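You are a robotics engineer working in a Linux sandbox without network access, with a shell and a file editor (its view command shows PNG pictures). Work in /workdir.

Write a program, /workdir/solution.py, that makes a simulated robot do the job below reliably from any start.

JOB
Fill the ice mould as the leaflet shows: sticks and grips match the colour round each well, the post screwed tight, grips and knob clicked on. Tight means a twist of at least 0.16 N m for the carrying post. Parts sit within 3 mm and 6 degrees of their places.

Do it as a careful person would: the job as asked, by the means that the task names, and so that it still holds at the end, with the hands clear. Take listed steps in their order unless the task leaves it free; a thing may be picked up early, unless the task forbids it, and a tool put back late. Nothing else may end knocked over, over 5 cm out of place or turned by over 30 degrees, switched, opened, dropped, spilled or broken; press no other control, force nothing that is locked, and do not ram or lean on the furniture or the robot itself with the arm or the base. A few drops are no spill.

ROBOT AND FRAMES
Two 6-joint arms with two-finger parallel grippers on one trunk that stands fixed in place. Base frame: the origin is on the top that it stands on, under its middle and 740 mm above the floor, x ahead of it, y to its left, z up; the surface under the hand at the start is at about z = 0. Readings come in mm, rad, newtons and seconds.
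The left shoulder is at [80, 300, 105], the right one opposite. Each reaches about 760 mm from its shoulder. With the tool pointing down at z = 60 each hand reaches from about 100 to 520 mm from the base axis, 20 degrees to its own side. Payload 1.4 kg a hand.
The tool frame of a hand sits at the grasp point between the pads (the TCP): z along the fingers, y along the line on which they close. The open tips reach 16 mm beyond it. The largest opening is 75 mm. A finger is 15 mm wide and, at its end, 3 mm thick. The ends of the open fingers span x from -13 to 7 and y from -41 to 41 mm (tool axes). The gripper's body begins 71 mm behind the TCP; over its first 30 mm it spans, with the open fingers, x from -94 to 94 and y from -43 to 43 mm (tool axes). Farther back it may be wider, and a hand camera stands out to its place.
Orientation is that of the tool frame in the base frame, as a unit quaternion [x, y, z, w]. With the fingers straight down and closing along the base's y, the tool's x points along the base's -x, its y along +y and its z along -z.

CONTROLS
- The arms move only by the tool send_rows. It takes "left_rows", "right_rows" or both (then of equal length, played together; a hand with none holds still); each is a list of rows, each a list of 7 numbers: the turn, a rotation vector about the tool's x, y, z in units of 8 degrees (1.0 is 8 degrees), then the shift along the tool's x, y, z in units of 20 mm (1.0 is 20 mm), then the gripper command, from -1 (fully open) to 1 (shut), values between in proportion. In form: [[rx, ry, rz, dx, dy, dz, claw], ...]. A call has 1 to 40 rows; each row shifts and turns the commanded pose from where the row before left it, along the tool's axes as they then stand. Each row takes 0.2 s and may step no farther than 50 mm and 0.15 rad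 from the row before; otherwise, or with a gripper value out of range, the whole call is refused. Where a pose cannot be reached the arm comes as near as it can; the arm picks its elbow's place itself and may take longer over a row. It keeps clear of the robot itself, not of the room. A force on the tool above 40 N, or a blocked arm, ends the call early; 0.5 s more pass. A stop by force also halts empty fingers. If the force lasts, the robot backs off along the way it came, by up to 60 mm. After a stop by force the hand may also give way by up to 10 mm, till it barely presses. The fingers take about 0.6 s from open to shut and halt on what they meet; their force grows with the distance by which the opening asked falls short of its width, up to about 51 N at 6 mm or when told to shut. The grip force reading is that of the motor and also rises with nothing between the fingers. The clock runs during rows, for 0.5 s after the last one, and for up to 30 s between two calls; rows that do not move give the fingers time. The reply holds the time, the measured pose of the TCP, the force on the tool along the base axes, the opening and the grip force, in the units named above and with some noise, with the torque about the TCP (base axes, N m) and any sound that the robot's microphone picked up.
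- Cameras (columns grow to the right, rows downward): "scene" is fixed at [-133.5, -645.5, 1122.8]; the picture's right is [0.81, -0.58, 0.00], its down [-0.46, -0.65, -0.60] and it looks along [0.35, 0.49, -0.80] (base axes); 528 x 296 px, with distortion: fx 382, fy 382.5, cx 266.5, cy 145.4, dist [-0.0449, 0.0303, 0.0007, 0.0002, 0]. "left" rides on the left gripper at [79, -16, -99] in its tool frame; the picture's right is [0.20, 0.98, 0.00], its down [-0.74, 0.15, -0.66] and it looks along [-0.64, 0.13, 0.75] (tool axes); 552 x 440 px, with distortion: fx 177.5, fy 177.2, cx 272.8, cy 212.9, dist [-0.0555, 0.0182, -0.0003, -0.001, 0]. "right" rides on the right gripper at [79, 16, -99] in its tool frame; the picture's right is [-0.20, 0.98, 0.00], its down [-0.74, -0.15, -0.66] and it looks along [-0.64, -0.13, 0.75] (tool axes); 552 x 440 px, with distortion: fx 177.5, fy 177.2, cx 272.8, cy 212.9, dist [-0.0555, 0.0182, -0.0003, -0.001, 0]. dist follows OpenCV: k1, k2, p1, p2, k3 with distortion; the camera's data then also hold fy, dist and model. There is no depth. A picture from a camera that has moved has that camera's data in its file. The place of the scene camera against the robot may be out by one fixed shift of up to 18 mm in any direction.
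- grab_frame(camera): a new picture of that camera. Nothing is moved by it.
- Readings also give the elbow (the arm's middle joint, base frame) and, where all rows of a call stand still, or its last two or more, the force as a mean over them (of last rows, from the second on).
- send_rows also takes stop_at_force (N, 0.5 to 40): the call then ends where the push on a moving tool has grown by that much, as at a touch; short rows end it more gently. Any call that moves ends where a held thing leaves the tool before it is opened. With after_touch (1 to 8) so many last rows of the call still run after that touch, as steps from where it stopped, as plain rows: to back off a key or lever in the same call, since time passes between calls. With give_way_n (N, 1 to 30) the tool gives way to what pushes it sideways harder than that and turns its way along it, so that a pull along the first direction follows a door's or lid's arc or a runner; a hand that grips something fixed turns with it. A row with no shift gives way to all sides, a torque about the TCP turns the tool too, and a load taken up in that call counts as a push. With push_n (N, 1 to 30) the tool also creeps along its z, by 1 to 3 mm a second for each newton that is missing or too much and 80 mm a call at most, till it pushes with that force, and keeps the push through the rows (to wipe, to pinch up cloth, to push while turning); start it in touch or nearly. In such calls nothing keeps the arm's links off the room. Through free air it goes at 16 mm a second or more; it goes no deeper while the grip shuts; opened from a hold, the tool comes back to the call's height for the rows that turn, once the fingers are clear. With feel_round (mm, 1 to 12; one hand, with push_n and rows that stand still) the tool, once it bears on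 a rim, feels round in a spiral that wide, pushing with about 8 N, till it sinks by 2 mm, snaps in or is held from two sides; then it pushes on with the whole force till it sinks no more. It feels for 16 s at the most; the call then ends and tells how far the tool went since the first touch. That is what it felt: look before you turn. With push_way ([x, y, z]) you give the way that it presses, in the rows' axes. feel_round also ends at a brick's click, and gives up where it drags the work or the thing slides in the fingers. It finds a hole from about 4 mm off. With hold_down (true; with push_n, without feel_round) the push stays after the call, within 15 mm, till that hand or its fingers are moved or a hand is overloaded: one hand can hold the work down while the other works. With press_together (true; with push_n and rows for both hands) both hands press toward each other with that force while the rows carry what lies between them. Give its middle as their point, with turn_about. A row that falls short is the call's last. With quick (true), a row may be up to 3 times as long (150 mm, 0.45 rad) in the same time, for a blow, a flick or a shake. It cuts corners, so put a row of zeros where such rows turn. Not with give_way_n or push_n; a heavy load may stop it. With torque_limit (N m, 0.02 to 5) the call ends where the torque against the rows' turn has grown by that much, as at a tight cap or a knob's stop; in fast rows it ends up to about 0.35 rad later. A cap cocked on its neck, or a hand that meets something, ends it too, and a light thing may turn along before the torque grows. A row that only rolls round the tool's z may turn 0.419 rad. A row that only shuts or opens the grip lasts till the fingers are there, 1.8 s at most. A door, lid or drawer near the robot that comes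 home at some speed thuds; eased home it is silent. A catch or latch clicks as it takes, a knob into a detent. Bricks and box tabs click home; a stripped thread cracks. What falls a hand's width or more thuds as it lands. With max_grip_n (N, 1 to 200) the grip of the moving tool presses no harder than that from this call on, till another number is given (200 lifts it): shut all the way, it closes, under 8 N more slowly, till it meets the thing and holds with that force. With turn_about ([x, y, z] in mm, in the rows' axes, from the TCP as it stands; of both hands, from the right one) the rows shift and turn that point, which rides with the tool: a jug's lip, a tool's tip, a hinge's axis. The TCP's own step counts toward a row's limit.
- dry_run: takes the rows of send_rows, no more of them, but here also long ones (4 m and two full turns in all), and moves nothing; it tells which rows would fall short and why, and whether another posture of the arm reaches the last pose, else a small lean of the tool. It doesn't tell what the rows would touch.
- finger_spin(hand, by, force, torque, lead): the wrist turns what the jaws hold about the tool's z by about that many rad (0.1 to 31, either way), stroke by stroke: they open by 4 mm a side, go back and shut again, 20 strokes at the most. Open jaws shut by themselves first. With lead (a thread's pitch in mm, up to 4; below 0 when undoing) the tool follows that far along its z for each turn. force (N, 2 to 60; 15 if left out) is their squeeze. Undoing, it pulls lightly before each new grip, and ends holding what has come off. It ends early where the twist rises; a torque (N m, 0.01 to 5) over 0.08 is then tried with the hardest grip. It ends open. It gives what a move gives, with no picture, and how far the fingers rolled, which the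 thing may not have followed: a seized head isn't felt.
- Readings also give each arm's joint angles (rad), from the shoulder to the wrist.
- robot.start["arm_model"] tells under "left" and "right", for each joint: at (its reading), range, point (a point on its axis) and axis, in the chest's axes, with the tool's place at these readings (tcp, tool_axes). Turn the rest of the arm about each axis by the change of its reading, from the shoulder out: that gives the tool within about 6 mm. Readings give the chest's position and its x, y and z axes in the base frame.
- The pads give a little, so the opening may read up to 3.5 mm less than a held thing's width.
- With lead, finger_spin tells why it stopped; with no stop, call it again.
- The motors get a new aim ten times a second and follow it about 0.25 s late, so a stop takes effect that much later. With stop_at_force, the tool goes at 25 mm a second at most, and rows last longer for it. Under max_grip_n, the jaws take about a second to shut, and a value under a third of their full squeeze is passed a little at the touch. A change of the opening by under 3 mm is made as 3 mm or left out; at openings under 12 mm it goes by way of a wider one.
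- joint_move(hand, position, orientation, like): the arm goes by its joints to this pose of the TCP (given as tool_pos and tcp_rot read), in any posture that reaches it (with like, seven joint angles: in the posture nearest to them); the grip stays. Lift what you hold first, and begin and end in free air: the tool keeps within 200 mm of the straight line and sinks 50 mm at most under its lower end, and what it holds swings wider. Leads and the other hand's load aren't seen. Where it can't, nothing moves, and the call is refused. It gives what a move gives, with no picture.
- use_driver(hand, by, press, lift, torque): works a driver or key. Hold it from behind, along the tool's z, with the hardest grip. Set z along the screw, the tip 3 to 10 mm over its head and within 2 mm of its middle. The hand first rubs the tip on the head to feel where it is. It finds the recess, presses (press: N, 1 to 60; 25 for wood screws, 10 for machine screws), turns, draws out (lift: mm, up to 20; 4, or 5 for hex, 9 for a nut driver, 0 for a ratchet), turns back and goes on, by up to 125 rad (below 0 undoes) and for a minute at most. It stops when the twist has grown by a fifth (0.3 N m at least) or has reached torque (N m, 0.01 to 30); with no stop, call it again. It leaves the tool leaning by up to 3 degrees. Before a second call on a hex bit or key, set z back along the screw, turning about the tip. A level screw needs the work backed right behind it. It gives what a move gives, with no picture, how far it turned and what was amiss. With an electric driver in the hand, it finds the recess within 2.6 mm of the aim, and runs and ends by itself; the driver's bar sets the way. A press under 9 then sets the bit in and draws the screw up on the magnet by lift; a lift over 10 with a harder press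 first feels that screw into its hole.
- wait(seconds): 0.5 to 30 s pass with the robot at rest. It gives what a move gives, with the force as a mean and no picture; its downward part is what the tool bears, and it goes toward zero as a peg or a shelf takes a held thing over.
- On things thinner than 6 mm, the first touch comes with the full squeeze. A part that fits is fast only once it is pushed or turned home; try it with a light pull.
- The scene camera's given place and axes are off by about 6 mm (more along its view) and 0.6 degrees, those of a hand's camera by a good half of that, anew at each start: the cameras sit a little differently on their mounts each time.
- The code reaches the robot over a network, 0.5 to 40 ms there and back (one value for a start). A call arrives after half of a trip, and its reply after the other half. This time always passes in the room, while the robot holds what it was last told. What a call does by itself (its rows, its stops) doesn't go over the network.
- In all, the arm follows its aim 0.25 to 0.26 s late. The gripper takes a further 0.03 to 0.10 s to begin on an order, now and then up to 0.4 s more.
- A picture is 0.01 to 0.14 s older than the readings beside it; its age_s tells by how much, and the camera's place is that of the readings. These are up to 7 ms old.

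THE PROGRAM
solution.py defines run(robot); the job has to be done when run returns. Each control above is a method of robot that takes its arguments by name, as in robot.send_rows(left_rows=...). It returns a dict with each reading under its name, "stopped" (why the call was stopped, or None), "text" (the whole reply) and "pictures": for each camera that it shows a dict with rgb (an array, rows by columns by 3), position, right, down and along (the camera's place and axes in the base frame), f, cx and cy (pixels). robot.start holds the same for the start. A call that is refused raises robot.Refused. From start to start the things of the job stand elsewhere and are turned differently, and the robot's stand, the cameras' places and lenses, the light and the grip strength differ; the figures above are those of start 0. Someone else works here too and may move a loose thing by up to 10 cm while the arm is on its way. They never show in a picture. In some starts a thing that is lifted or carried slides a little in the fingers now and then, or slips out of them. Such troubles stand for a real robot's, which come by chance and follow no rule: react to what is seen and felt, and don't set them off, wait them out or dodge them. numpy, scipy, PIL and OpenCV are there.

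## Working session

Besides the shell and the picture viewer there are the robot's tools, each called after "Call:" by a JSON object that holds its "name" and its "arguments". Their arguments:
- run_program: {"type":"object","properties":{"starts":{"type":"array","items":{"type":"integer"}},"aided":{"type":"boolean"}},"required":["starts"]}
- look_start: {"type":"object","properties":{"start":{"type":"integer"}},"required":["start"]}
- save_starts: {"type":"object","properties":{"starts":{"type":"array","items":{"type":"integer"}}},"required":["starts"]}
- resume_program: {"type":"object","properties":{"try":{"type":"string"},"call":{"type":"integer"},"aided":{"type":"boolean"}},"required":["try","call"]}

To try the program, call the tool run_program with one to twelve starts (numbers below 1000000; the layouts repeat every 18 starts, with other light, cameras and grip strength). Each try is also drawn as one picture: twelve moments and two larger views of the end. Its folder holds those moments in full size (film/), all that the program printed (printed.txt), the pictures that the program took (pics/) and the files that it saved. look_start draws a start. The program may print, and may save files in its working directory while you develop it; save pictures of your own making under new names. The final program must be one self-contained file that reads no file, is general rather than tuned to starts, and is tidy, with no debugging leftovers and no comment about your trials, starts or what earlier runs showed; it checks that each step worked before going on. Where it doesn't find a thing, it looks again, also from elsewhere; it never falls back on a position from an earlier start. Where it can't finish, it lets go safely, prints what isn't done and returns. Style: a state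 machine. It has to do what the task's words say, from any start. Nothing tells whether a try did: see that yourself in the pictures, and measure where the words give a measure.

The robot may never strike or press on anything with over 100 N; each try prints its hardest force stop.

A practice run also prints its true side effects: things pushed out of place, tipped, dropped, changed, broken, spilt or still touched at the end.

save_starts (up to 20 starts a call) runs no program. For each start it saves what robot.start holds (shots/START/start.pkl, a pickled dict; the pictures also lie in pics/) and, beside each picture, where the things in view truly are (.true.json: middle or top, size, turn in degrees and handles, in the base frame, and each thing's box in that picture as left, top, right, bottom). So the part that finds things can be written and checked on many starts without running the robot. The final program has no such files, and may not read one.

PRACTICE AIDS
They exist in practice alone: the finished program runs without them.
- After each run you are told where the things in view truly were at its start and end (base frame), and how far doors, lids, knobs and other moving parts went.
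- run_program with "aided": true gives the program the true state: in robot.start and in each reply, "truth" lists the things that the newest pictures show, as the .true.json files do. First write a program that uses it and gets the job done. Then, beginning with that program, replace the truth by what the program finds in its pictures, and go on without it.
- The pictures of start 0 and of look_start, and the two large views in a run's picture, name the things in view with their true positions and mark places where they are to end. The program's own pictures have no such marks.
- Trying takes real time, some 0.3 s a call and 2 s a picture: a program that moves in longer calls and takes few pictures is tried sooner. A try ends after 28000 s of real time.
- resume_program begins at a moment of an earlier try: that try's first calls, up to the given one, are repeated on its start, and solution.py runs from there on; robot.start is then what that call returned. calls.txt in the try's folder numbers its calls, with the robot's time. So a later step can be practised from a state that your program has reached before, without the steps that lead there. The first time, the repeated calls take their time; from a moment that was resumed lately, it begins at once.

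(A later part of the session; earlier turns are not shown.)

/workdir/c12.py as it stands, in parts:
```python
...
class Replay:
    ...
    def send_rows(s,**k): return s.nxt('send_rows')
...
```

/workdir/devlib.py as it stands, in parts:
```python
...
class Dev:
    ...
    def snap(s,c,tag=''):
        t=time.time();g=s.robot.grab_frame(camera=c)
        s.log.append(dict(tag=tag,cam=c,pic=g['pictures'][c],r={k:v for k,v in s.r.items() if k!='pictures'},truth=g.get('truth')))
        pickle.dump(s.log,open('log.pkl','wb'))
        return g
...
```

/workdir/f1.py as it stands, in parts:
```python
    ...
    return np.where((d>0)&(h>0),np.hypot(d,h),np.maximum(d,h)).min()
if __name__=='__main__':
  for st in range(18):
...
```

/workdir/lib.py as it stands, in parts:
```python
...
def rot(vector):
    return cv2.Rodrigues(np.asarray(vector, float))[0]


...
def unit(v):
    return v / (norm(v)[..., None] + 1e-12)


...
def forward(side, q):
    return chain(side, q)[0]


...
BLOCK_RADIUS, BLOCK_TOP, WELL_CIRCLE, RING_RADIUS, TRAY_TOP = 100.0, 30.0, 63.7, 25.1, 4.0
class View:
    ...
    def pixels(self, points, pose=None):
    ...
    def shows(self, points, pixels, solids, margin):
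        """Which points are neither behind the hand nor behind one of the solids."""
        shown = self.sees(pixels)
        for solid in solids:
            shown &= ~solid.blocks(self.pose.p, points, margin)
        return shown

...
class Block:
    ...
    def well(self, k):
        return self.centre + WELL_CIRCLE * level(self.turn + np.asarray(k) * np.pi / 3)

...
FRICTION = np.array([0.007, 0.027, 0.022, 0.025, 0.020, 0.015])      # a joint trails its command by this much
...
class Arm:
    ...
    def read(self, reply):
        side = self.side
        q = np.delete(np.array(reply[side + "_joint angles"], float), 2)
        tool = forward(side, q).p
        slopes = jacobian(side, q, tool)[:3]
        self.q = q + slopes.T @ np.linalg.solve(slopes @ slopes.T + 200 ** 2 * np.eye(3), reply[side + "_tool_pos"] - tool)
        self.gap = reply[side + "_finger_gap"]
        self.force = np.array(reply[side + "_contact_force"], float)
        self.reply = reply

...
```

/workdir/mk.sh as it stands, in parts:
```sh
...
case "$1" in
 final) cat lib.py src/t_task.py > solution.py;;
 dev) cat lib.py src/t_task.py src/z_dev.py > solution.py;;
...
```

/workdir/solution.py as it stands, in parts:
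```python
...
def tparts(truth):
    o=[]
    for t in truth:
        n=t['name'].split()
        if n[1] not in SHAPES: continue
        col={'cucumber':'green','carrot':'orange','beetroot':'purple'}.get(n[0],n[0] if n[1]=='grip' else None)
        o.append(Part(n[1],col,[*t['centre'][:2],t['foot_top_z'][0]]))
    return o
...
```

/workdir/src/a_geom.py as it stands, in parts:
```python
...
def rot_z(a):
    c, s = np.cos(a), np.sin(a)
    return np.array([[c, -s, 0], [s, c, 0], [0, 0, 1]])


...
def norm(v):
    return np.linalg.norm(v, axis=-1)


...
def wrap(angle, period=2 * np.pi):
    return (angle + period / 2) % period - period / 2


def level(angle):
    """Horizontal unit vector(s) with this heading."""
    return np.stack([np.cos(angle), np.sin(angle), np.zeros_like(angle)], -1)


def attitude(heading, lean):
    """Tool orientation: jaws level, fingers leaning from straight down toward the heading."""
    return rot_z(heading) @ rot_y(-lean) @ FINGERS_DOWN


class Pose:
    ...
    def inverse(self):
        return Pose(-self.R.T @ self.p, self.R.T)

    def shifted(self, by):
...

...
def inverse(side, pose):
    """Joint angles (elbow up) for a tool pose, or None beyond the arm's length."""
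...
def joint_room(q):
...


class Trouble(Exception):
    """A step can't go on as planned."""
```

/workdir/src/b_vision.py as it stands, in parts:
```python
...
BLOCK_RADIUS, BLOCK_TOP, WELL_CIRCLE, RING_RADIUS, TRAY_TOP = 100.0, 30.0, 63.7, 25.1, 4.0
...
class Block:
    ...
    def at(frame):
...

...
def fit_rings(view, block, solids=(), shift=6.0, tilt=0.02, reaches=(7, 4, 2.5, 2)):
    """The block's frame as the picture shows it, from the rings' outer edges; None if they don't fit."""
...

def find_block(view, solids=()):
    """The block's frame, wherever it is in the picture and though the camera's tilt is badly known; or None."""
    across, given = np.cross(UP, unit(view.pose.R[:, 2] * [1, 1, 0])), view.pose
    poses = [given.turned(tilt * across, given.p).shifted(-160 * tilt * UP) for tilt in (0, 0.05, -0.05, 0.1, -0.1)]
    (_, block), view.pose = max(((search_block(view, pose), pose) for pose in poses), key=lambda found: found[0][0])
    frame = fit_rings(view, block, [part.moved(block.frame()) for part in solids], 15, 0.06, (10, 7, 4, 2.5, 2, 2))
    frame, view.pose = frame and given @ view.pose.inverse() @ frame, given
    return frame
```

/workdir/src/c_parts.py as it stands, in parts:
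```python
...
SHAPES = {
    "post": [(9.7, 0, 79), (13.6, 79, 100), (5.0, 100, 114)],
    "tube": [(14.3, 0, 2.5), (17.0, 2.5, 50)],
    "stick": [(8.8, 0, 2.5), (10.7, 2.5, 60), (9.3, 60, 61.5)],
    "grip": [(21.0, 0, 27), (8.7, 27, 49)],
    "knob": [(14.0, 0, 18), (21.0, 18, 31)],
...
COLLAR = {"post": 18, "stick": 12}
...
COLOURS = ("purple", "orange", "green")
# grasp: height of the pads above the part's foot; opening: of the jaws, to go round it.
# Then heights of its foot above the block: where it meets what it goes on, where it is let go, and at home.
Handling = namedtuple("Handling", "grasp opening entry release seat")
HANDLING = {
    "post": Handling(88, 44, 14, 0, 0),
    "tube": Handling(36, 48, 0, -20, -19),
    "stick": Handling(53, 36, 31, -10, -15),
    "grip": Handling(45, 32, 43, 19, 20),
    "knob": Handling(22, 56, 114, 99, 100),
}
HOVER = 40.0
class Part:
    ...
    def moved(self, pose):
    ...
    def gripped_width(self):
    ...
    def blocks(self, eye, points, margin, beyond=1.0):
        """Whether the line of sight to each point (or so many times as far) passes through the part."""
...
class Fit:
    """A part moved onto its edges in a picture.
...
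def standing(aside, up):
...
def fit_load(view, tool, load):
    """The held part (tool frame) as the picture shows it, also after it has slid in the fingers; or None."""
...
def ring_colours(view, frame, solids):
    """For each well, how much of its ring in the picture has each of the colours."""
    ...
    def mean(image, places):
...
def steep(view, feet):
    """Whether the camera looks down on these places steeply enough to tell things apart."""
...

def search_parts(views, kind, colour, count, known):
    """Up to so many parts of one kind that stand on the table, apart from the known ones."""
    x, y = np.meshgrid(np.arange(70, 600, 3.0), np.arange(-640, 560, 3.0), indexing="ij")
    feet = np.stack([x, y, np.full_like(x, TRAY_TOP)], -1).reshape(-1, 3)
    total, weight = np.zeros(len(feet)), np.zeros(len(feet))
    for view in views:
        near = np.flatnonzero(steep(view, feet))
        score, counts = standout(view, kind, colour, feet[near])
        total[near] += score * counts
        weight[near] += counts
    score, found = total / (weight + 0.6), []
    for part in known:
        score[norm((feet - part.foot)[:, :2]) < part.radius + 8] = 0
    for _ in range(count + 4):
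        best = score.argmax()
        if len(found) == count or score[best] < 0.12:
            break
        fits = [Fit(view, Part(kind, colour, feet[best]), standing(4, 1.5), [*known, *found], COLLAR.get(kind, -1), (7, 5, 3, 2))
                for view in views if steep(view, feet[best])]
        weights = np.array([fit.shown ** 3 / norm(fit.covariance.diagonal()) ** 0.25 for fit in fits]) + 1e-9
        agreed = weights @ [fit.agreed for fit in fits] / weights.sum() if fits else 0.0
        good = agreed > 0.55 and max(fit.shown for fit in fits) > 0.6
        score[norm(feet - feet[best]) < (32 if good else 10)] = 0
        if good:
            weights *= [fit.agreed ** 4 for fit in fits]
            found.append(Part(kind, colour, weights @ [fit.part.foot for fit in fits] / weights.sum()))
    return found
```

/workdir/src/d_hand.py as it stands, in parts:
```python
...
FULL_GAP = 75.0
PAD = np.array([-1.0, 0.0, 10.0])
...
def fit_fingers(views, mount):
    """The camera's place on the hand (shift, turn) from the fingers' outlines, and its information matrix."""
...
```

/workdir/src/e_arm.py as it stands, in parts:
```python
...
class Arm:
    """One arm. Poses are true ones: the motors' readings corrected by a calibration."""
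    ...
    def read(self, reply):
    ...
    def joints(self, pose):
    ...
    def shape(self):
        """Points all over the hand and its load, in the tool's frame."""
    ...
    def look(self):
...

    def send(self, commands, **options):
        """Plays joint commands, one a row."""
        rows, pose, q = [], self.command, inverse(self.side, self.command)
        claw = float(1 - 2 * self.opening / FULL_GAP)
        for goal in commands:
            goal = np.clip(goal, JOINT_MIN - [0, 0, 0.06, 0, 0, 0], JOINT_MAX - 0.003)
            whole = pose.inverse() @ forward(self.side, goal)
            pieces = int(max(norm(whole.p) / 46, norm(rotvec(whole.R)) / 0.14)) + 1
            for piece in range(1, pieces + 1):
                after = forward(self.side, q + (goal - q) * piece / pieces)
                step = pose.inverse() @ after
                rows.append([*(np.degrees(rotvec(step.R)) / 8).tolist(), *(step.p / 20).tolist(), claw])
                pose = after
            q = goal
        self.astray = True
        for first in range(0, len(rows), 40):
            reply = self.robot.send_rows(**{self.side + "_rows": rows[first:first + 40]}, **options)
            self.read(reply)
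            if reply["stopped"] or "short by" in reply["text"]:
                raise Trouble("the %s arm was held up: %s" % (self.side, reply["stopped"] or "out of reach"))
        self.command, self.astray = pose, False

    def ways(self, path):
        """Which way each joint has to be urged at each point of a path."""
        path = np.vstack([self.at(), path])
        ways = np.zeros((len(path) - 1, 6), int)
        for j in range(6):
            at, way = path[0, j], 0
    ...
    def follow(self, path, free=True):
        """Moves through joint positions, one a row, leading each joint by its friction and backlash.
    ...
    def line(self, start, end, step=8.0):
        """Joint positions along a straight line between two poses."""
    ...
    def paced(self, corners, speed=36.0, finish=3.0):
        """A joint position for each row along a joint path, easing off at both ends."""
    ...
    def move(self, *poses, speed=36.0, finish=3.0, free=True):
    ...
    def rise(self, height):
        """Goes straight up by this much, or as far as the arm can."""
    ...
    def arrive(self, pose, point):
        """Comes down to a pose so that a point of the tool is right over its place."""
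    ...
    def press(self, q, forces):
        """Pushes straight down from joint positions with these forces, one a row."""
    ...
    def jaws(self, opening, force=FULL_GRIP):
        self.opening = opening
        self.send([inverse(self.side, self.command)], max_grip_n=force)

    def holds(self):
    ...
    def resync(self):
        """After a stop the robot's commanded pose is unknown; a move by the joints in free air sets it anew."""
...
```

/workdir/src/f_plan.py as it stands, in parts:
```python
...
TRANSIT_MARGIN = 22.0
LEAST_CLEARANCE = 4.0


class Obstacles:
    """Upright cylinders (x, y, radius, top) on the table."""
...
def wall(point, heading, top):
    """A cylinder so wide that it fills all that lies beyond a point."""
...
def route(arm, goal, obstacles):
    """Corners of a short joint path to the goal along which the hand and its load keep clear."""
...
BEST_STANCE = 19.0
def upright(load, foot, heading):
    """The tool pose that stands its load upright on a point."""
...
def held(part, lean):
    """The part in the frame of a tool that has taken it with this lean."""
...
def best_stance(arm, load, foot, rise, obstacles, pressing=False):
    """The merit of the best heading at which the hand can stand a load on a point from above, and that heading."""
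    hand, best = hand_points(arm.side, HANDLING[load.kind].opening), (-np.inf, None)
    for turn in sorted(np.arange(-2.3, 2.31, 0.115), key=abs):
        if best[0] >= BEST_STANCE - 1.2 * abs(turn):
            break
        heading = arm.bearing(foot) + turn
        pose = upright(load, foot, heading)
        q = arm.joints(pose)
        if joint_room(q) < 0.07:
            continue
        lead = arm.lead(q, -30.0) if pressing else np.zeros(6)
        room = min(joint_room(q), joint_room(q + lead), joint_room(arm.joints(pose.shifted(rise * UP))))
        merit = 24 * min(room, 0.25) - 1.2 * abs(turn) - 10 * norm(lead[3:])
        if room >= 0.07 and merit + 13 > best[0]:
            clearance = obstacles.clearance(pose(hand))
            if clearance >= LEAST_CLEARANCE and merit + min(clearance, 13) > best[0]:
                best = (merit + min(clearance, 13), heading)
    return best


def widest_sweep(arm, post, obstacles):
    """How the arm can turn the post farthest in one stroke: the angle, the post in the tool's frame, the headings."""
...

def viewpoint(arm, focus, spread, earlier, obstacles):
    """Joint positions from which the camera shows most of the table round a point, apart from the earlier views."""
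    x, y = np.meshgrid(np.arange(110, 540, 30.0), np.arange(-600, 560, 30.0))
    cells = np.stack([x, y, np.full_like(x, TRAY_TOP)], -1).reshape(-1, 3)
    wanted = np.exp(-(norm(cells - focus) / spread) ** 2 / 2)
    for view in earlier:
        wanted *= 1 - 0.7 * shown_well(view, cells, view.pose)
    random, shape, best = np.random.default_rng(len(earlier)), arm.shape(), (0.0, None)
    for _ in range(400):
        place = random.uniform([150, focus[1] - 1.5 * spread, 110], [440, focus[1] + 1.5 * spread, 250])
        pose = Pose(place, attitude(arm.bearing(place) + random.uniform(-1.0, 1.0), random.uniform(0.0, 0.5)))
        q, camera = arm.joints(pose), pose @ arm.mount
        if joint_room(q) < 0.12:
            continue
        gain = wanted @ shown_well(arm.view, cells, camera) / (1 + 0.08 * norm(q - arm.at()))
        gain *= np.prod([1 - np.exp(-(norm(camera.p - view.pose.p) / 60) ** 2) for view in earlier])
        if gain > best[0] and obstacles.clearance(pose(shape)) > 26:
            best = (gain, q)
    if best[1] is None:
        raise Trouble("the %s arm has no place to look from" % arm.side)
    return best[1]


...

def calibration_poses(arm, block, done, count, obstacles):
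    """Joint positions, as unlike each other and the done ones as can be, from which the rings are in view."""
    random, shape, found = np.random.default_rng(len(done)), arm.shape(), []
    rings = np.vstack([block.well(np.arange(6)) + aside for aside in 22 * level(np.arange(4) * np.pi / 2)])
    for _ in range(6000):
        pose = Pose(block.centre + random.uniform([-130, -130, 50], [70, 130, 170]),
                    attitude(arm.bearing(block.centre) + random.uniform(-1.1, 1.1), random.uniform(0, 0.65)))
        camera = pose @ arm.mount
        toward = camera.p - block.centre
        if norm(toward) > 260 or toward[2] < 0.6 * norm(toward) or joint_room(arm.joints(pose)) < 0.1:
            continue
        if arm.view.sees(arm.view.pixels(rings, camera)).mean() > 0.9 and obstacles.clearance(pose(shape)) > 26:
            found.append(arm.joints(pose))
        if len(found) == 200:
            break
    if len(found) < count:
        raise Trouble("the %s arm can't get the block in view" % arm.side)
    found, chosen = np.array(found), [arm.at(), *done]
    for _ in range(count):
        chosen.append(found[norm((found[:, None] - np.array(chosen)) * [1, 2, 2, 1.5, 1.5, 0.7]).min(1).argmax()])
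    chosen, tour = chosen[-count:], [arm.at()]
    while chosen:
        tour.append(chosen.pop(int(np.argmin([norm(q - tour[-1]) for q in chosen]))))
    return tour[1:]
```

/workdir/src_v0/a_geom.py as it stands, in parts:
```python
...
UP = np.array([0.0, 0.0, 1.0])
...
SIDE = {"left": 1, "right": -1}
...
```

```bash
cd /workdir && cat > src/g_table.py <<'E'
# ---------------------------------------------------------------- what is where

Site = namedtuple("Site", "kind well")   # the well is None for the block's middle
POST = Site("post", None)
SITES = [POST, *(Site(kind, k) for kind in ("tube", "stick", "grip") for k in range(6)), Site("knob", None)]
TRAY_SIDE = {"post": "right", "tube": "left", "stick": "left", "grip": "right", "knob": "right"}
PARKED = {side: Pose([210, 470 * s, 220], attitude(0.85 * s, 0.3)) for side, s in SIDE.items()}


def in_block(site, height):
    """A point on a site's axis, in the block's frame."""
    return height * UP + (0 if site.well is None else WELL_CIRCLE * level(site.well * np.pi / 3))


class Table:
    """What is known of the things on the table."""

    def __init__(self):
        self.block, self.votes = None, np.zeros((6, 3))
        self.loose, self.vacated, self.seen, self.filled = [], [], [], []

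    def colour(self, site):
        return COLOURS[self.votes[site.well].argmax()] if site.kind in ("stick", "grip") else None

    def seated(self, site):
        """The part that belongs on a site, in the block's frame."""
        return Part(site.kind, self.colour(site), in_block(site, HANDLING[site.kind].seat))

    def solids(self, without=None):
        return [*(part for part in self.loose if part is not without),
                *(self.seated(site).moved(self.block.frame()) for site in self.filled if site is not without)]

    def next_sites(self):
        """The empty sites of the first step that isn't finished."""
        empty = [site for site in SITES if site not in self.filled]
        return [site for site in empty if site.kind == empty[0].kind]

    def missing(self, load=None):
        """How many parts of each kind and colour are needed but not found."""
        needed = Counter((site.kind, self.colour(site)) for site in SITES if site not in self.filled)
        return needed - Counter((part.kind, part.colour) for part in [*self.loose, load] if part)

    def obstacles(self, arm, without=None, site=None):
        """All that an arm has to keep clear of; with a site, apart from what lies right under the fingers there."""
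        other = SIDE[arm.side] * -1
        unseen = max([TRAY_TOP + SHAPES[kind][-1][2] for kind, _ in self.missing(arm.load)], default=0)
        cylinders = [[*arm.foot[:2], 65, 220], [60, 300 * other, 75, 500], [210, 470 * other, 140, 500],
                     wall(np.array([55, 0]), np.pi, 600)]
        if self.block is None:
            return Obstacles([*cylinders, wall(np.zeros(2), 0.0, unseen)])
        centre = self.block.centre
        spread = np.array([centre + BLOCK_RADIUS * level(heading) for heading in (0.0, np.pi / 2, -np.pi / 2)]
                          + [foot + [15, 0, 0] for foot in self.seen])
        low, high = spread.min(0), spread.max(0)
        cylinders += [wall(high + 25, 0.0, 60), wall(high + 60, 0.0, 600)]
        cylinders += [wall(high + 70, np.pi / 2, 100), wall(low - 70, -np.pi / 2, 100)]
        cylinders += [wall(centre + 125 * level(heading), heading, unseen) for heading in np.pi / 2 * np.arange(1, 4)]
        cylinders += [[*centre[:2], BLOCK_RADIUS + 1, BLOCK_TOP - (12 if site else 0)], [*centre[:2], 5, BLOCK_TOP + 15]]
        for part in self.solids(without):
            if not site or norm((part.foot - self.block.frame()(in_block(site, 0)))[:2]) > 5:
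                cylinders += part.cylinders()
        return Obstacles(cylinders)

    def find_block(self, view):
        """The block's frame from a search of the whole picture, with the wells numbered as before; or None."""
        seated = [self.seated(site) for site in self.filled]
        frame = find_block(view, seated, self.block.turn if self.block else 0.0)
        if frame is None:
            return None
        votes = ring_colours(view, frame, [part.moved(frame) for part in seated])
        steps = max((0, 1, -1), key=lambda k: (np.roll(votes, -k, 0) * self.votes).sum())
        return frame @ Pose(np.zeros(3), rot_z(steps * np.pi / 3))

    def refit(self, view, part, aside=4.0, reaches=(7, 5, 3, 2)):
        return Fit(view, part, standing(aside, 1.0), self.solids(part), COLLAR.get(part.kind, -1), reaches)

    def drop_gone(self, view, parts):
        """Forgets those of the parts that the picture shows to be no longer in their places, and gives them."""
        fits = [(part, self.refit(view, part)) for part in parts if steep(view, part.foot)]
        gone = [part for part, fit in fits if fit.shown > 0.7 and fit.agreed < 0.3]
        self.loose = [part for part in self.loose if part not in gone]
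        return gone

    def search(self, views, kinds):
        for (kind, colour), count in sorted(self.missing().items(), key=lambda item: item[0][1] is None):
            if kind in kinds:
                found = search_parts(views, kind, colour, count, self.solids(), self.block)
                self.loose += found
                self.seen += [part.foot for part in found]

    def take(self, part):
        self.loose.remove(part)
        if part.kind not in COLLAR:
            self.vacated.append(part.foot)

    def free_spots(self):
        """Flat places on the trays where something has stood."""
        return [spot for spot in self.vacated if all(norm((spot - part.foot)[:2]) > part.radius + 28 for part in self.loose)]


# ---------------------------------------------------------------- choosing the next move

# A part is taken by an arm with the tool at a pose, and brought to a site or else stood on a spot of a tray.
Move = namedtuple("Move", "merit side part grasp site spot", defaults=(None,) * 5)
NO_MOVE = Move(-np.inf)
GOOD_MOVE, FAIR_MOVE = 11.0, 0.0
LEANS = np.arange(0.03, 0.85, 0.07)


def placing_stance(table, arm, load, site, spot):
    if site is None:
        return best_stance(arm, load, spot, HOVER, table.obstacles(arm))
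    handling = HANDLING[site.kind]
    foot = table.block.frame()(in_block(site, handling.release))
    return best_stance(arm, load, foot, max(handling.entry + 20 - handling.release, HOVER), table.obstacles(arm, site=site),
                       pressing=site.kind in ("grip", "knob"))


def best_move(table, arm, parts, site, spot, liked_lean):
    """The best way for one arm to bring one of the parts to a site or spot; nearer parts are tried first."""
    best, placing = NO_MOVE, {}
    for part in sorted(parts, key=lambda part: norm(part.foot - arm.foot)):
        obstacles = table.obstacles(arm, without=part)
        for lean in sorted(LEANS, key=lambda lean: abs(lean - liked_lean)):
            load, cost = held(part, lean), 8 * abs(lean - liked_lean)
            if best.merit > BEST_STANCE - 2 - cost:
                break
            if lean not in placing:
                placing[lean] = placing_stance(table, arm, load, site, spot)[0]
            if placing[lean] - cost > best.merit:
                merit, heading = best_stance(arm, load, part.foot, HOVER, obstacles)
                if min(merit, placing[lean]) - cost > best.merit:
                    best = Move(min(merit, placing[lean]) - cost, arm.side, part, upright(load, part.foot, heading), site, spot)
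        if best.merit >= min(GOOD_MOVE, max(placing.values()) - 3):
            break
    return best


def next_move(table, arms, liked_lean):
    """Fills the farthest empty site first; where no arm reaches both part and site, one hands it on to the other."""
    sites = table.next_sites()
    near = arms[TRAY_SIDE[sites[0].kind]]
    far = next(arm for arm in arms.values() if arm is not near)
    site = max(sites, key=lambda site: norm(table.block.frame()(in_block(site, 0)) - near.foot))
    parts = [part for part in table.loose if (part.kind, part.colour) == (site.kind, table.colour(site))]
    best = best_move(table, near, parts, site, None, liked_lean)
    if best.merit < GOOD_MOVE - 4:
        best = max(best, best_move(table, far, parts, site, None, liked_lean), key=lambda move: move.merit)
    if best.merit >= FAIR_MOVE:
        return best
    for giver, taker in ((near, far), (far, near)):
        for spot in sorted(table.free_spots(), key=lambda spot: max(norm(spot - giver.foot), norm(spot - taker.foot)))[:3]:
            if best_move(table, taker, [Part(site.kind, table.colour(site), spot)], site, None, liked_lean).merit > FAIR_MOVE + 2:
                relay = best_move(table, giver, parts, None, spot, liked_lean)
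                if relay.merit > FAIR_MOVE:
                    return relay
    if best.side is None:
        raise Trouble("no arm can bring the %s to its place" % table.seated(site))
    return best


E
cat > src/t_task.py <<'E'
# ---------------------------------------------------------------- the job

SIGHTINGS = 8             # pictures of the block that calibrate an arm
CLUTCH_GRIP = 12          # N: slips on the post before its thread can come to harm
TIGHT_TWIST = 0.25        # N m beyond the joints' friction; 0.16 are asked for
CLICK_FORCES = (20, 27, 33, 39)
NUDGES = [np.zeros(3), np.zeros(3), *(1.5 * level(np.arange(5) * 2.5))]
MOST_TROUBLES = 25


class State(Enum):
    START = auto()
    CHOOSE = auto()
    CALIBRATE = auto()
    LINK = auto()
    LOCATE = auto()
    SURVEY = auto()
    PICK = auto()
    CARRY = auto()
    ALIGN = auto()
    LOWER = auto()
    CLICK = auto()
    RELEASE = auto()
    CHECK = auto()
    SET_DOWN = auto()
    SCREW = auto()
    RECOVER = auto()
    FINISH = auto()


class Job:
    """The state machine: each state is a method that gives the next state."""

    def __init__(self, robot):
        self.robot, self.table, self.random = robot, Table(), np.random.default_rng(0)
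        self.arms = {side: Arm(robot, side) for side in SIDE}
        self.arm, self.blocks, self.linked, self.tight = self.arms["left"], {}, False, False
        self.move, self.heading, self.frame, self.attempts = NO_MOVE, 0.0, None, 0
        self.block_lost, self.lost_at, self.searches = False, None, 0
        self.troubles, self.unclicked = 0, []

    def run(self, state=State.START):
        while state:
            try:
                state = getattr(self, state.name.lower())()
            except (Trouble, self.robot.Refused) as trouble:
                print("%s: %s" % (state.name, trouble))
                self.troubles += 1
                state = State.RECOVER if self.troubles < MOST_TROUBLES else State.FINISH

    # ---- helpers

    def travel(self, goal):
        """Moves the working arm round all obstacles to a pose or to joint positions."""
        arm = self.arm
        goal = arm.line(goal, goal)[-1] if isinstance(goal, Pose) else goal
        arm.follow(arm.paced(route(arm, goal, self.table.obstacles(arm))))

    def use(self, side):
        """Parks the working arm if the other one is to work."""
        if side != self.arm.side:
            self.travel(PARKED[self.arm.side])
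            self.arm = self.arms[side]
        return self.arm

    def look_round(self, focus, spread, earlier):
        self.travel(viewpoint(self.arm, focus, spread, earlier, self.table.obstacles(self.arm), self.random))
        return self.arm.look()

    def sight_load(self, view):
        arm = self.arm
        if not arm.holds():
            raise Trouble("the %s has left the fingers" % arm.load)
        load = fit_load(view, arm.pose(), arm.load)
        if load is None:
            raise Trouble("the %s can't be made out in the hand" % arm.load)
        arm.load = load

    def sight(self):
        """Finds the held part and the block in a new picture."""
        arm, table = self.arm, self.table
        view, solids = arm.look(), table.solids()
        if arm.load:
            self.sight_load(view)
            solids.append(arm.load.moved(arm.pose()))
        self.frame = fit_rings(view, table.block, solids, 3.0, 0.008)
        if self.frame is None:
            self.block_lost = True
            raise Trouble("the block isn't where it was")
        table.block = Block.at(self.frame)
        return view

    def aim(self, height):
        """The tool pose that holds the load at this height over its site."""
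        foot = self.frame(in_block(self.move.site, height) + NUDGES[self.attempts % len(NUDGES)])
        return upright(self.arm.load, foot, self.heading)

    def load_offset(self):
        """Where the load's foot is against its site, at the height of the block's top."""
        return self.frame.inverse()(self.arm.pose()(self.arm.load.foot)) - in_block(self.move.site, 0)

    def try_again(self, why):
        self.attempts += 1
        self.arm.rise(HANDLING[self.arm.load.kind].entry + 14 - self.load_offset()[2])
        if self.attempts % len(NUDGES) == 0:
            raise Trouble("the %s %s" % (self.arm.load, why))
        return State.ALIGN

    def swing(self, load, foot, heading, free=True):
        """Turns the hand about the upright through a point, to a heading."""
        headings = np.linspace(self.heading, heading, int(abs(heading - self.heading) / 0.13) + 2)[1:]
        path = [self.arm.joints(upright(load, foot, heading)) for heading in headings]
        if min(map(joint_room, path)) < 0:
            raise Trouble("the %s arm can't turn so far" % self.arm.side)
        self.arm.follow(path, free)
        self.heading = heading

    # ---- states

    def start(self):
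        for side, arm in self.arms.items():
            arm.move(Pose(arm.pose().p + 40 * UP, attitude(0.0, 0.25)), Pose([340, 310 * SIDE[side], 200], attitude(0.0, 0.43)),
                     *([PARKED[side]] if arm is not self.arm else []))
        return State.CHOOSE

    def choose(self):
        table = self.table
        if self.block_lost:
            return State.LOCATE
        if self.arm.load:
            return State.CARRY
        for side in SIDE:
            if side not in self.blocks:
                self.use(side)
                return State.CALIBRATE
            if len(self.blocks) == 2 and not self.linked:
                return State.LINK
            if any(TRAY_SIDE[kind] == side for kind, _ in table.missing()) and (self.linked or self.searches < 2):
                return State.SURVEY
        if POST in table.filled and not self.tight:
            return State.SCREW
        if not table.next_sites():
            return State.FINISH
        self.move, self.attempts = next_move(table, self.arms, (0.38, 0.24, 0.52)[self.troubles % 3]), 0
        self.use(self.move.side)
        return State.PICK

    def calibrate(self):
        """Looks at the block from many poses, which shows how the arm and its camera truly stand."""
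        arm, table, s = self.arm, self.table, SIDE[self.arm.side]
        self.travel(Pose([290, 150 * s - 50, 190], attitude(-0.8 * s, 0.35)))
        views, sightings, tour = [arm.first_view], [], []
        for _ in range(3 * SIGHTINGS):
            view = arm.look()
            views.append(view)
            frame = fit_rings(view, table.block, [], 10, 0.04, (10, 7, 4, 2.5, 2)) if sightings else None
            if frame is None:
                frame, sightings, tour = table.find_block(view), [], []
            if frame is None:
                self.travel(viewpoint(arm, np.array([330, -30, 0]), 150, views[1:], table.obstacles(arm), self.random))
                continue
            table.votes += ring_colours(view, frame, [])
            sightings.append((view, frame.inverse() @ view.pose))
            fingers = fit_fingers(views, arm.given_mount)
            table.block, misfit = arm.calibrate(sightings, fingers)
            while misfit > 1.5 and len(sightings) > 2:   # the block has been moved since the first of them
                del sightings[0]
                table.block, misfit = arm.calibrate(sightings, fingers)
            if len(sightings) == SIGHTINGS:
                self.blocks[arm.side] = table.block
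                return State.CHOOSE
            tour = tour or calibration_poses(arm, table.block, [view.q for view, _ in sightings], SIGHTINGS - len(sightings),
                                             table.obstacles(arm), self.random)
            self.travel(tour.pop(0))
        raise Trouble("the block can't be found")

    def link(self):
        """Shifts the right arm's frame onto the left one's, so that both see the block in one place."""
        left, right = self.blocks["left"], self.blocks["right"]
        if norm(left.centre - right.centre) > 30:
            self.use("left")
            self.locate()
            left = self.table.block
        self.arms["right"].base = left.frame() @ right.frame().inverse() @ self.arms["right"].base
        self.table.block, self.linked = left, True
        return State.CHOOSE

    def locate(self):
        """Finds the block after it has been moved."""
        table, views = self.table, []
        for count in range(5):
            views.append(self.look_round(table.block.centre, 70 + 20 * count, views))
            frame = table.find_block(views[-1])
            if frame is not None:
                table.block, self.block_lost = Block.at(frame), False
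                return State.CHOOSE
        raise Trouble("the block can't be found")

    def survey(self):
        """Looks for the missing parts: first where they were or on their tray's side, then all over the table."""
        table, views = self.table, []
        side = min((TRAY_SIDE[kind] for kind, _ in table.missing()))
        kinds = [kind for kind in TRAY_SIDE if TRAY_SIDE[kind] == side]
        focus, spread = table.block.centre + [-10, 260 * SIDE[side], 0], 120
        if self.lost_at is not None:
            focus, spread = self.lost_at * [1, 1, 0], 80
        elif self.linked and self.searches % 2:
            side, focus = "right" if side == "left" else "left", table.block.centre - [0, 150 * SIDE[side], 0]
        self.use(self.arm.side if norm(focus - self.arm.foot) < 430 and self.lost_at is not None else side)
        self.lost_at, self.searches = None, self.searches + 1
        for count in range(5):
            views.append(self.look_round(focus, spread * 1.2 ** count, views))
            table.drop_gone(views[-1], table.loose)
            if count:
                table.search(views, kinds)
                if not any(kind in kinds for kind, _ in table.missing()):
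                    self.searches = 0
                    return State.CHOOSE
        raise Trouble("not found: " + ", ".join(str(Part(*which, np.zeros(3))) for which in table.missing()))

    def pick(self):
        arm, table, part, grasp = self.arm, self.table, self.move.part, self.move.grasp
        arm.opening = HANDLING[part.kind].opening
        self.travel(grasp.shifted(HOVER * UP))
        view = arm.look()
        fit = table.refit(view, part)
        gone = table.drop_gone(view, [other for other in table.loose if 0 < norm(other.foot - part.foot) < 150])
        if fit.agreed < 0.45:
            table.loose.remove(part)
            gone.append(part)
        if gone:
            self.lost_at = gone[-1].foot
            raise Trouble("the %s isn't where it was" % gone[-1])
        for _ in range(3):
            grasp, part.foot = grasp.shifted(fit.part.foot - part.foot), fit.part.foot
            arm.move(grasp.shifted(18 * UP), grasp)
            fit = table.refit(arm.look(), part, 2.0, (5, 3, 2))
            if norm((arm.pose()(PAD) - grasp(PAD) - (fit.part.foot - part.foot)) * [0.8, 0.8, 1]) < 3.2:
                break
        table.take(part)
        arm.jaws(0)
        arm.load = fit.part.moved(arm.pose().inverse())
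        arm.load.foot[1] -= (arm.load.foot + HANDLING[part.kind].grasp * arm.load.axis)[1]   # the jaws centre it
        if not arm.holds():
            raise Trouble("the fingers missed the %s" % part)
        arm.rise(HOVER)
        self.sight_load(arm.look())
        return State.CARRY

    def carry(self):
        arm, table, site = self.arm, self.table, self.move.site
        _, self.heading = placing_stance(table, arm, arm.load, site, self.move.spot)
        if site is None or self.heading is None:
            return State.SET_DOWN
        self.travel(upright(arm.load, table.block.frame()(in_block(site, HANDLING[site.kind].entry + 20)), self.heading))
        return State.ALIGN

    def align(self):
        """Brings the load's foot just over its site, by eye."""
        arm = self.arm
        for count in range(6):
            before = arm.load
            self.sight()
            if norm(arm.load.foot - before.foot) > 4:   # it has slid, so the hand may need another heading
                return State.CARRY
            goal = self.aim(HANDLING[arm.load.kind].entry + 6)
            if count and norm((arm.pose()(arm.load.foot) - goal(arm.load.foot))[:2]) < 1.1 + 0.2 * count:
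                return State.LOWER
            arm.arrive(goal, arm.load.foot)
        raise Trouble("the %s can't be brought over its place" % arm.load)

    def lower(self):
        arm, kind = self.arm, self.arm.load.kind
        handling = HANDLING[kind]
        if kind == "stick":   # a long way down: first only a little, lest it be pressed hard on the rim
            arm.move(self.aim(handling.inside - 6), speed=10, finish=6, free=False)
            if self.load_offset()[2] > handling.inside:
                return self.try_again("doesn't go in")
        arm.move(self.aim(handling.release), speed=10, finish=5, free=False)
        if kind == "post":   # a turn lets it slide down the stud
            foot = self.frame(in_block(POST, -2))
            turned = max(self.heading + np.array([-0.9, 0.9, -0.5, 0.5]), key=lambda heading: min(
                0.1, joint_room(arm.joints(upright(arm.load, foot + 45 * UP, heading))),
                joint_room(arm.joints(upright(arm.load, foot, heading)))))
            self.swing(arm.load, foot, turned, free=False)
        if kind not in ("tube", "stick"):
            self.sight()
        offset = self.load_offset()
        if offset[2] > handling.inside or norm(offset[:2]) > 8:
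            return self.try_again("doesn't go on")
        return State.CLICK if kind in ("grip", "knob") else State.RELEASE

    def click(self):
        """Pushes the load home, harder and harder till it is heard to snap."""
        arm, q, pushed = self.arm, self.arm.at(), 0
        arm.sounds = ""
        for force in CLICK_FORCES:
            arm.press(q, np.linspace(pushed, force, int((force - pushed) / 6) + 2)[1:])
            pushed, clicked = force, "snap" in arm.sounds or "click" in arm.sounds
            if clicked or norm(arm.force) > 31:
                break
        arm.press(q, [pushed / 2, 0])
        if not clicked and self.attempts < 4:
            return self.try_again("doesn't click")
        if not clicked:
            self.unclicked.append(self.move.site)
        return State.RELEASE

    def release(self):
        arm = self.arm
        arm.load = None
        self.table.filled.append(self.move.site)
        arm.jaws(HANDLING[self.move.site.kind].opening)
        arm.rise(HOVER + 5)
        return State.CHECK

    def check(self):
        """Makes sure that the part has stayed in its place."""
        table, site = self.table, self.move.site
        view, part = self.sight(), table.seated(site)
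        fit = Fit(view, part.moved(self.frame), standing(1.5, 3.0), table.solids(table.filled[-1])[:0], HIDDEN.get(site.kind, -1))
        if fit.shown > 0.3 and fit.agreed < 0.2:
            table.filled.remove(site)
            self.lost_at = fit.part.foot
            raise Trouble("the %s isn't in its place" % part)
        return State.CHOOSE

    def set_down(self):
        """Stands the load on a free spot of a tray, to be taken again."""
        arm, table, load = self.arm, self.table, self.arm.load
        spots = [self.move.spot] if self.move.site is None else [*table.free_spots(), self.move.part.foot]
        (_, heading), spot = max(((placing_stance(table, arm, load, None, spot), spot) for spot in spots),
                                 key=lambda choice: choice[0][0])
        if heading is None:
            raise Trouble("there is no place to put the %s down" % load)
        pose = upright(load, spot, heading)
        self.travel(pose.shifted(30 * UP))
        self.sight_load(arm.look())
        pose = upright(arm.load, spot, heading)
        arm.move(pose.shifted(14 * UP), pose.shifted(-4 * UP), speed=12, free=False)
        table.loose.append(Part(load.kind, load.colour, [*arm.pose()(arm.load.foot)[:2], spot[2]]))
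        arm.load = None
        arm.jaws(HANDLING[load.kind].opening)
        arm.rise(HOVER + 5)
        return State.CHOOSE

    def screw(self):
        """Runs the post down stroke by stroke with a grip that slips when it is home, then tightens it."""
        table, opening = self.table, HANDLING["post"].opening
        post = Part("post", None, table.block.centre + 2 * UP)
        sweeps = {side: widest_sweep(arm, post, table.obstacles(arm, site=POST)) for side, arm in self.arms.items()}
        side = max(sweeps, key=lambda side: sweeps[side][0] * (1.15 if side == self.arm.side else 1))
        sweep, load, headings = sweeps[side]
        if not sweep:
            raise Trouble("no arm can turn the post")
        arm, middle = self.use(side), np.mean(headings)
        arm.opening, self.heading = opening, middle
        self.travel(upright(load, post.foot + (HOVER + 5) * UP, middle))
        self.sight()
        foot = self.frame(2 * UP)
        arm.move(upright(load, foot + 30 * UP, middle), upright(load, foot, middle))
        self.swing(load, foot, middle - 0.2)
        friction, turned = arm.torque[2], 0.0
        while not self.tight:
            if turned > 50:
                raise Trouble("the post doesn't get tight")
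            self.swing(load, foot, headings[0])
            arm.jaws(0, CLUTCH_GRIP)
            if abs(arm.gap - post.gripped_width()) > 6:
                raise Trouble("the fingers missed the post")
            self.swing(load, foot - 4 * UP, headings[-1], free=False)
            turned, home = turned + sweep, arm.torque[2] - friction > 0.1
            arm.jaws(opening)
            if home or turned > 32:
                self.tight = self.tighten(load, foot, middle)
        self.swing(load, foot, middle)
        arm.rise(HOVER + 5)
        return State.CHOOSE

    def tighten(self, load, foot, middle):
        """Turns the post on in small steps with the full grip; tells whether the twist has come up."""
        arm = self.arm
        self.swing(load, foot, middle + 0.35)
        self.swing(load, foot, middle + 0.2)
        friction, twist = arm.torque[2], 0.0
        arm.jaws(0)
        while twist < TIGHT_TWIST and self.heading > middle - 0.25:
            self.swing(load, foot - 5 * UP, self.heading - 0.03, free=False)
            twist = arm.torque[2] - friction
        arm.jaws(HANDLING["post"].opening)
        return twist >= TIGHT_TWIST

    def recover(self):
        """Gets the hand free and up after any trouble."""
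        arm = self.arm
        if arm.load and not arm.holds():
            self.lost_at, arm.load = arm.pose().p, None
        if not arm.load and arm.opening == 0 and arm.gap > 5:
            arm.jaws(min(arm.gap + 16, FULL_GAP))
        if arm.astray:
            arm.resync()
        else:
            arm.rise(45)
        if not arm.load and arm.opening == 0:
            arm.jaws(40)
        return State.CHOOSE

    def finish(self):
        """Lets go of everything, takes the hands away, and tells what isn't done."""
        for step in (self.let_go, lambda: self.travel(PARKED[self.arm.side])):
            try:
                step()
            except (Trouble, self.robot.Refused) as trouble:
                print("FINISH: %s" % trouble)
        undone = ["the %s isn't on" % self.table.seated(site) for site in SITES if site not in self.table.filled]
        undone += ["the %s wasn't heard to click" % self.table.seated(site) for site in self.unclicked]
        undone += [] if self.tight else ["the post isn't tight"]
        print("Not done: " + "; ".join(undone) if undone else "The mould is filled.")

    def let_go(self):
        if self.arm.astray or self.arm.opening == 0:
            self.recover()
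        if self.arm.load:
            self.set_down()


def run(robot):
    Job(robot).run()
E
python3 - <<'E'
def sub(f,a,b,n=1):
    s=open(f).read();assert a in s,(f,a);open(f,'w').write(s.replace(a,b,n))
sub('src/c_parts.py','''# Then heights of its foot above the block: where it meets what it goes on, where it is let go, and at home.
Handling = namedtuple("Handling", "grasp opening entry release seat")
HANDLING = {
    "post": Handling(88, 44, 14, 0, 0),
    "tube": Handling(36, 48, 0, -20, -19),
    "stick": Handling(53, 36, 31, -10, -15),
    "grip": Handling(45, 32, 43, 19, 20),
    "knob": Handling(22, 56, 114, 99, 100),
}''','''# Then heights of its foot above the block: where it meets what it goes on, where it has surely gone on,
# where the hand takes it to, and at home.
Handling = namedtuple("Handling", "grasp opening entry inside release seat")
HANDLING = {
    "post": Handling(88, 44, 14, 9.5, 0, 0),
    "tube": Handling(36, 48, 0, -8, -20, -19),
    "stick": Handling(53, 36, 31, 25, -9, -15),
    "grip": Handling(45, 32, 43, 25.5, 17, 20),
    "knob": Handling(22, 56, 114, 108.5, 98, 100),
}
HIDDEN = {"tube": 21, "stick": 48}   # so much of a seated part is out of sight''')
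sub('src/c_parts.py','def search_parts(views, kind, colour, count, known):','def search_parts(views, kind, colour, count, known, block):')
sub('src/c_parts.py','''    total, weight = np.zeros(len(feet)), np.zeros(len(feet))
''','''    feet = feet[norm((feet - block.centre)[:, :2]) > BLOCK_RADIUS + 5]
    total, weight = np.zeros(len(feet)), np.zeros(len(feet))
''')
sub('src/b_vision.py','def find_block(view, solids=()):','def find_block(view, solids, turn):')
sub('src/b_vision.py','''"""The block's frame, wherever it is in the picture and though the camera's tilt is badly known; or None."""''','''"""The block's frame, wherever it is in the picture and though the camera's tilt is badly known; or None.

    Of the six like frames it is that nearest to the given turn; the solids stand in it."""''')
sub('src/b_vision.py','''    frame = fit_rings(view, block, [part''','''    block.turn = turn + wrap(block.turn - turn, np.pi / 3)
    frame = fit_rings(view, block, [part''')
sub('src/f_plan.py','LEAST_CLEARANCE = 4.0\n','')
sub('src/f_plan.py','''        if joint_room(q) < 0.07:
            continue
        lead =''','''        if joint_room(q) < 0.035:
            continue
        lead =''')
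sub('src/f_plan.py','''        merit = 24 * min(room, 0.25) - 1.2 * abs(turn) - 10 * norm(lead[3:])
        if room >= 0.07 and merit + 13 > best[0]:
            clearance = obstacles.clearance(pose(hand))
            if clearance >= LEAST_CLEARANCE and merit + min(clearance, 13) > best[0]:
                best = (merit + min(clearance, 13), heading)
''','''        merit = 24 * min(room, 0.25) + 150 * min(room - 0.09, 0) - 1.2 * abs(turn) - 10 * norm(lead[3:])
        if room >= 0.035 and merit + 13 > best[0]:
            clearance = obstacles.clearance(pose(hand))
            merit += min(clearance, 13) + 2 * min(clearance - 6, 0)
            if clearance > 1.5 and merit > best[0]:
                best = (merit, heading)
''')
sub('src/f_plan.py','def viewpoint(arm, focus, spread, earlier, obstacles):','def viewpoint(arm, focus, spread, earlier, obstacles, random):')
sub('src/f_plan.py','random, shape, best = np.random.default_rng(len(earlier)), arm.shape(), (0.0, None)','shape, best = arm.shape(), (0.0, None)')
sub('src/f_plan.py','def calibration_poses(arm, block, done, count, obstacles):','def calibration_poses(arm, block, done, count, obstacles, random):')
sub('src/f_plan.py','random, shape, found = np.random.default_rng(len(done)), arm.shape(), []','shape, found = arm.shape(), []')
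sub('src/e_arm.py','''        rows, pose, q = [], self.command, inverse(self.side, self.command)
        claw = float(1 - 2 * self.opening / FULL_GAP)
''','''        rows, pose, q = [], self.command, inverse(self.side, self.command)
''')
sub('src/e_arm.py','def send(self, commands, **options):','def send(self, commands):')
sub('src/e_arm.py',"*(step.p / 20).tolist(), claw])","*(step.p / 20).tolist()])")
sub('src/e_arm.py','''        self.astray = True
        for first in range(0, len(rows), 40):
            reply = self.robot.send_rows(**{self.side + "_rows": rows[first:first + 40]}, **options)
            self.read(reply)
            if reply["stopped"] or "short by" in reply["text"]:
                raise Trouble("the %s arm was held up: %s" % (self.side, reply["stopped"] or "out of reach"))
        self.command, self.astray = pose, False
''','''        self.astray = True
        for first in range(0, len(rows), 40):
            self.play_rows(rows[first:first + 40])
        self.command, self.astray = pose, False

    def play_rows(self, rows, **options):
        claw = float(1 - 2 * self.opening / FULL_GAP)
        reply = self.robot.send_rows(**{self.side + "_rows": [[*row, claw] for row in rows]}, **options)
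        self.read(reply)
        if reply["stopped"] or "short by" in reply["text"]:
            self.astray = True
            raise Trouble("the %s arm was held up: %s" % (self.side, reply["stopped"] or "out of reach"))
''')
sub('src/e_arm.py','self.send([inverse(self.side, self.command)], max_grip_n=force)','self.play_rows([[0.0] * 6], max_grip_n=force)')
sub('src/g_table.py','if site is not without)]','if site != without)]')
sub('src/t_task.py','''        fit = Fit(view, part.moved(self.frame), standing(1.5, 3.0), table.solids(table.filled[-1])[:0], HIDDEN.get(site.kind, -1))
''','''        part = part.moved(self.frame)
        others = [other for other in table.solids() if norm((other.foot - part.foot)[:2]) > 5]
        fit = Fit(view, part, standing(1.5, 3.0), others, HIDDEN.get(site.kind, -1))
''')
sub('src/g_table.py','''for site in self.filled if site != without)]''','''for site in self.filled)]''')
E
./mk.sh final && echo ok
```

```text
ok
```

```bash
cd /workdir && cat > mock.py <<'E'
"""kinematic mock: true layout, no vision"""
import sys,json,glob,pickle,time,numpy as np
src=open('/workdir/lib.py').read()+open('/workdir/src/t_task.py').read()
S={'__name__':'sol'};exec(compile(src,'solution.py','exec'),S);globals().update({k:v for k,v in S.items() if not k.startswith('__')})
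np.set_printoptions(precision=2,suppress=True,linewidth=200)
def layout(s,shift=(0,0)):
    T={}
    for f in glob.glob(f'/workdir/shots/{s}/pics/*.true.json'):
        for t in json.load(open(f))['things']: T[(t['name'],tuple(t['centre']))]=t
    T=list(T.values());b=[t for t in T if 'block' in t['name']][0];B=Block(b['centre'][0]+shift[0],b['centre'][1]+shift[1],np.radians(b['yaw']+120))
    P=[]
    for t in T:
        n=t['name'].split()
        if n[1] in('stick','post','knob'): P.append(Part(n[1],{'cucumber':'green','carrot':'orange','beetroot':'purple'}.get(n[0]),[*t['centre'][:2],4]))
    st=[t for t in T if 'stick' in t['name']][0];R=rot_z(np.radians(st['yaw']+90))
    P+=[Part('tube',None,p.foot+R@[-135,0,0]) for p in P if p.kind=='stick']
    po=[t for t in T if 'post' in t['name']][0];R=rot_z(np.radians(po['yaw']+90));kn=[p for p in P if p.kind=='knob'][0];d=unit(np.array([*po['centre'][:2],4])-kn.foot);e=np.cross(d,UP)
    g=[t for t in T if t['name']=='green grip'][0];g=np.array([*g['centre'][:2],4.])
    for (i,j),c in zip([(0,0),(0,1),(0,-1),(-1,0),(-1,1),(-1,-1)],['green','orange','purple','green','purple','orange']): P.append(Part('grip',c,g+60*i*e+75*j*d))
    return B,P
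class Robot:
    class Refused(Exception): pass
    def __init__(s,n):
        s.start=pickle.load(open(f'/workdir/shots/{n}/start.pkl','rb'));s.t=0;s.calls=0;s.pics=0
        s.q={h:np.delete(np.array(s.start[h+'_joint angles']),2) for h in SIDE};s.cmd={};s.gap={h:75. for h in SIDE};s.tz=0;s.width=0;s.trace=[]
    def reply(s):
        r=dict(stopped=None,text='')
        for h in SIDE: r.update({h+'_joint angles':np.insert(s.q[h],2,0),h+'_tool_pos':forward(h,s.q[h]).p,h+'_finger_gap':s.gap[h],h+'_contact_force':[0,0,0],h+'_torque':[0,0,s.tz]})
        return r
    def send_rows(s,left_rows=None,right_rows=None,**kw):
        h='left' if left_rows else 'right';rows=left_rows or right_rows;assert len(rows)<=40
        for r in rows:
            assert norm(np.array(r[3:6]))*20<=50 and np.radians(8)*norm(np.array(r[:3]))<=.15,r
            s.cmd[h]=s.cmd[h]@Pose(np.array(r[3:6])*20,rot(np.radians(8)*np.array(r[:3])));c=inverse(h,s.cmd[h])
            s.q[h]=np.clip(s.q[h],c-FRICTION,c+FRICTION);s.gap[h]=(1-r[6])*37.5 or s.width
        s.t+=.2*len(rows)+.5+(.5 if kw else 0);s.calls+=1
        return s.reply()
    def grab_frame(s,camera): s.pics+=1;return dict(pictures=s.start['pictures'])
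def play(n,shift=(0,0),verbose=False):
    B,P=layout(n,shift);R=Robot(n);job=Job(R);log=[];cpu={}
    for h,a in job.arms.items(): R.cmd[h]=a.command
    vis=[]
    def rings(view,block,solids=(),*a):
        o=np.tile(level(np.arange(60)*np.pi/30),(6,1));pts=np.repeat(block.well(np.arange(6)),60,0)+RING_RADIUS*o
        if job.move.site and job.arm.load: vis.append((int(view.shows(pts,view.pixels(pts),solids,2.).sum()),job.move.site))
        return B.frame()
    S['fit_rings']=rings;S['find_block']=lambda *a:B.frame();S['fit_fingers']=lambda *a:None
    S['ring_colours']=lambda *a:np.tile(np.eye(3),(2,1));S['fit_load']=lambda v,t,l:l
    class F:
        def __init__(s,v,p,*a,**k): s.part,s.shown,s.agreed=Part(p.kind,p.colour,p.foot,p.axis),1,1
    S['Fit']=F
    def search(views,kind,colour,count,known,block):
        return [p for p in P if (p.kind,p.colour)==(kind,colour) and p not in known and sum(bool(steep(v,p.foot)) for v in views)>=1][:count]
    S['search_parts']=search
    Arm.calibrate=lambda s,*a:(B,0.)
    def press(s,q,f): s.sounds='snap';R.t+=.2*len(f)+.7
    Arm.press=press
    turned=[0]
    def swing(s,load,foot,heading,free=True):
        if not free and heading<s.heading: turned[0]+=s.heading-heading
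        R.tz=.4 if turned[0]>25 and not free else 0;_swing(s,load,foot,heading,free)
    Job.swing=swing
    state=State.START
    while state:
        t=time.process_time();t0=R.t
        if state==State.PICK: R.width=job.move.part.gripped_width()
        if state==State.SCREW: R.width=27
        try: new=getattr(job,state.name.lower())()
        except Trouble as e:
            print('   TROUBLE',state.name,e);job.troubles+=1;new=State.RECOVER if job.troubles<4 else State.FINISH
        c=cpu.setdefault(state.name,[0,0]);c[0]+=time.process_time()-t;c[1]+=R.t-t0
        if state==State.CHOOSE and new==State.PICK:
            m=job.move;log.append('%s%s%s:%d/%d'%(m.part.kind[:2],m.side[0].upper(),m.site.well if m.site else '>',m.merit,np.degrees(np.arccos(-m.grasp.R[2,2]))))
        state=new
    print(n,shift,'sim %.0f cpu %.0f calls %d pics %d'%(R.t,sum(c[0] for c in cpu.values()),R.calls,R.pics),'minvis',[(v,s.kind,s.well) for v,s in sorted(vis,key=lambda t:t[0])[:2]],'\n   ',' '.join(log))
    if verbose: print({k:np.round(v,1).tolist() for k,v in cpu.items()})
_swing=Job.swing
if __name__=='__main__':
    for a in sys.argv[1:]:
        a=[int(x) for x in a.split(',')];play(a[0],tuple(a[1:]) or (0,0),len(sys.argv)==2)
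E
export OMP_NUM_THREADS=1 OPENBLAS_NUM_THREADS=1; time python3 mock.py 0
```

```text
The mould is filled.
0 (0, 0) sim 591 cpu 12 calls 262 pics 152 minvis [(98, 'grip', 0), (99, 'stick', 5)] 
    poRNone:18/21 tuL5:14/13 tuL4:16/13 tuL0:16/13 tuL3:16/25 tuL1:17/25 tuL2:18/25 stL5:18/21 stL4:18/21 stL0:18/21 stL3:18/21 stL1:18/21 stL2:18/21 grR0:17/21 grR1:17/21 grR5:17/21 grR2:17/21 grR4:17/21 grR3:17/21 knRNone:16/21
{'START': [0.0, 7.2], 'CHOOSE': [0.4, 12.3], 'CALIBRATE': [0.6, 46.2], 'SURVEY': [0.3, 12.2], 'LINK': [0.0, 0.0], 'PICK': [1.5, 157.4], 'CARRY': [7.9, 74.2], 'ALIGN': [0.3, 30.1], 'LOWER': [0.1, 41.3], 'RELEASE': [0.1, 55.0], 'CHECK': [0.1, 0.0], 'SCREW': [0.3, 132.0], 'CLICK': [0.0, 18.2], 'FINISH': [0.0, 4.5]}
real	0m12.192s
user	0m11.823s
sys	0m0.195s
```

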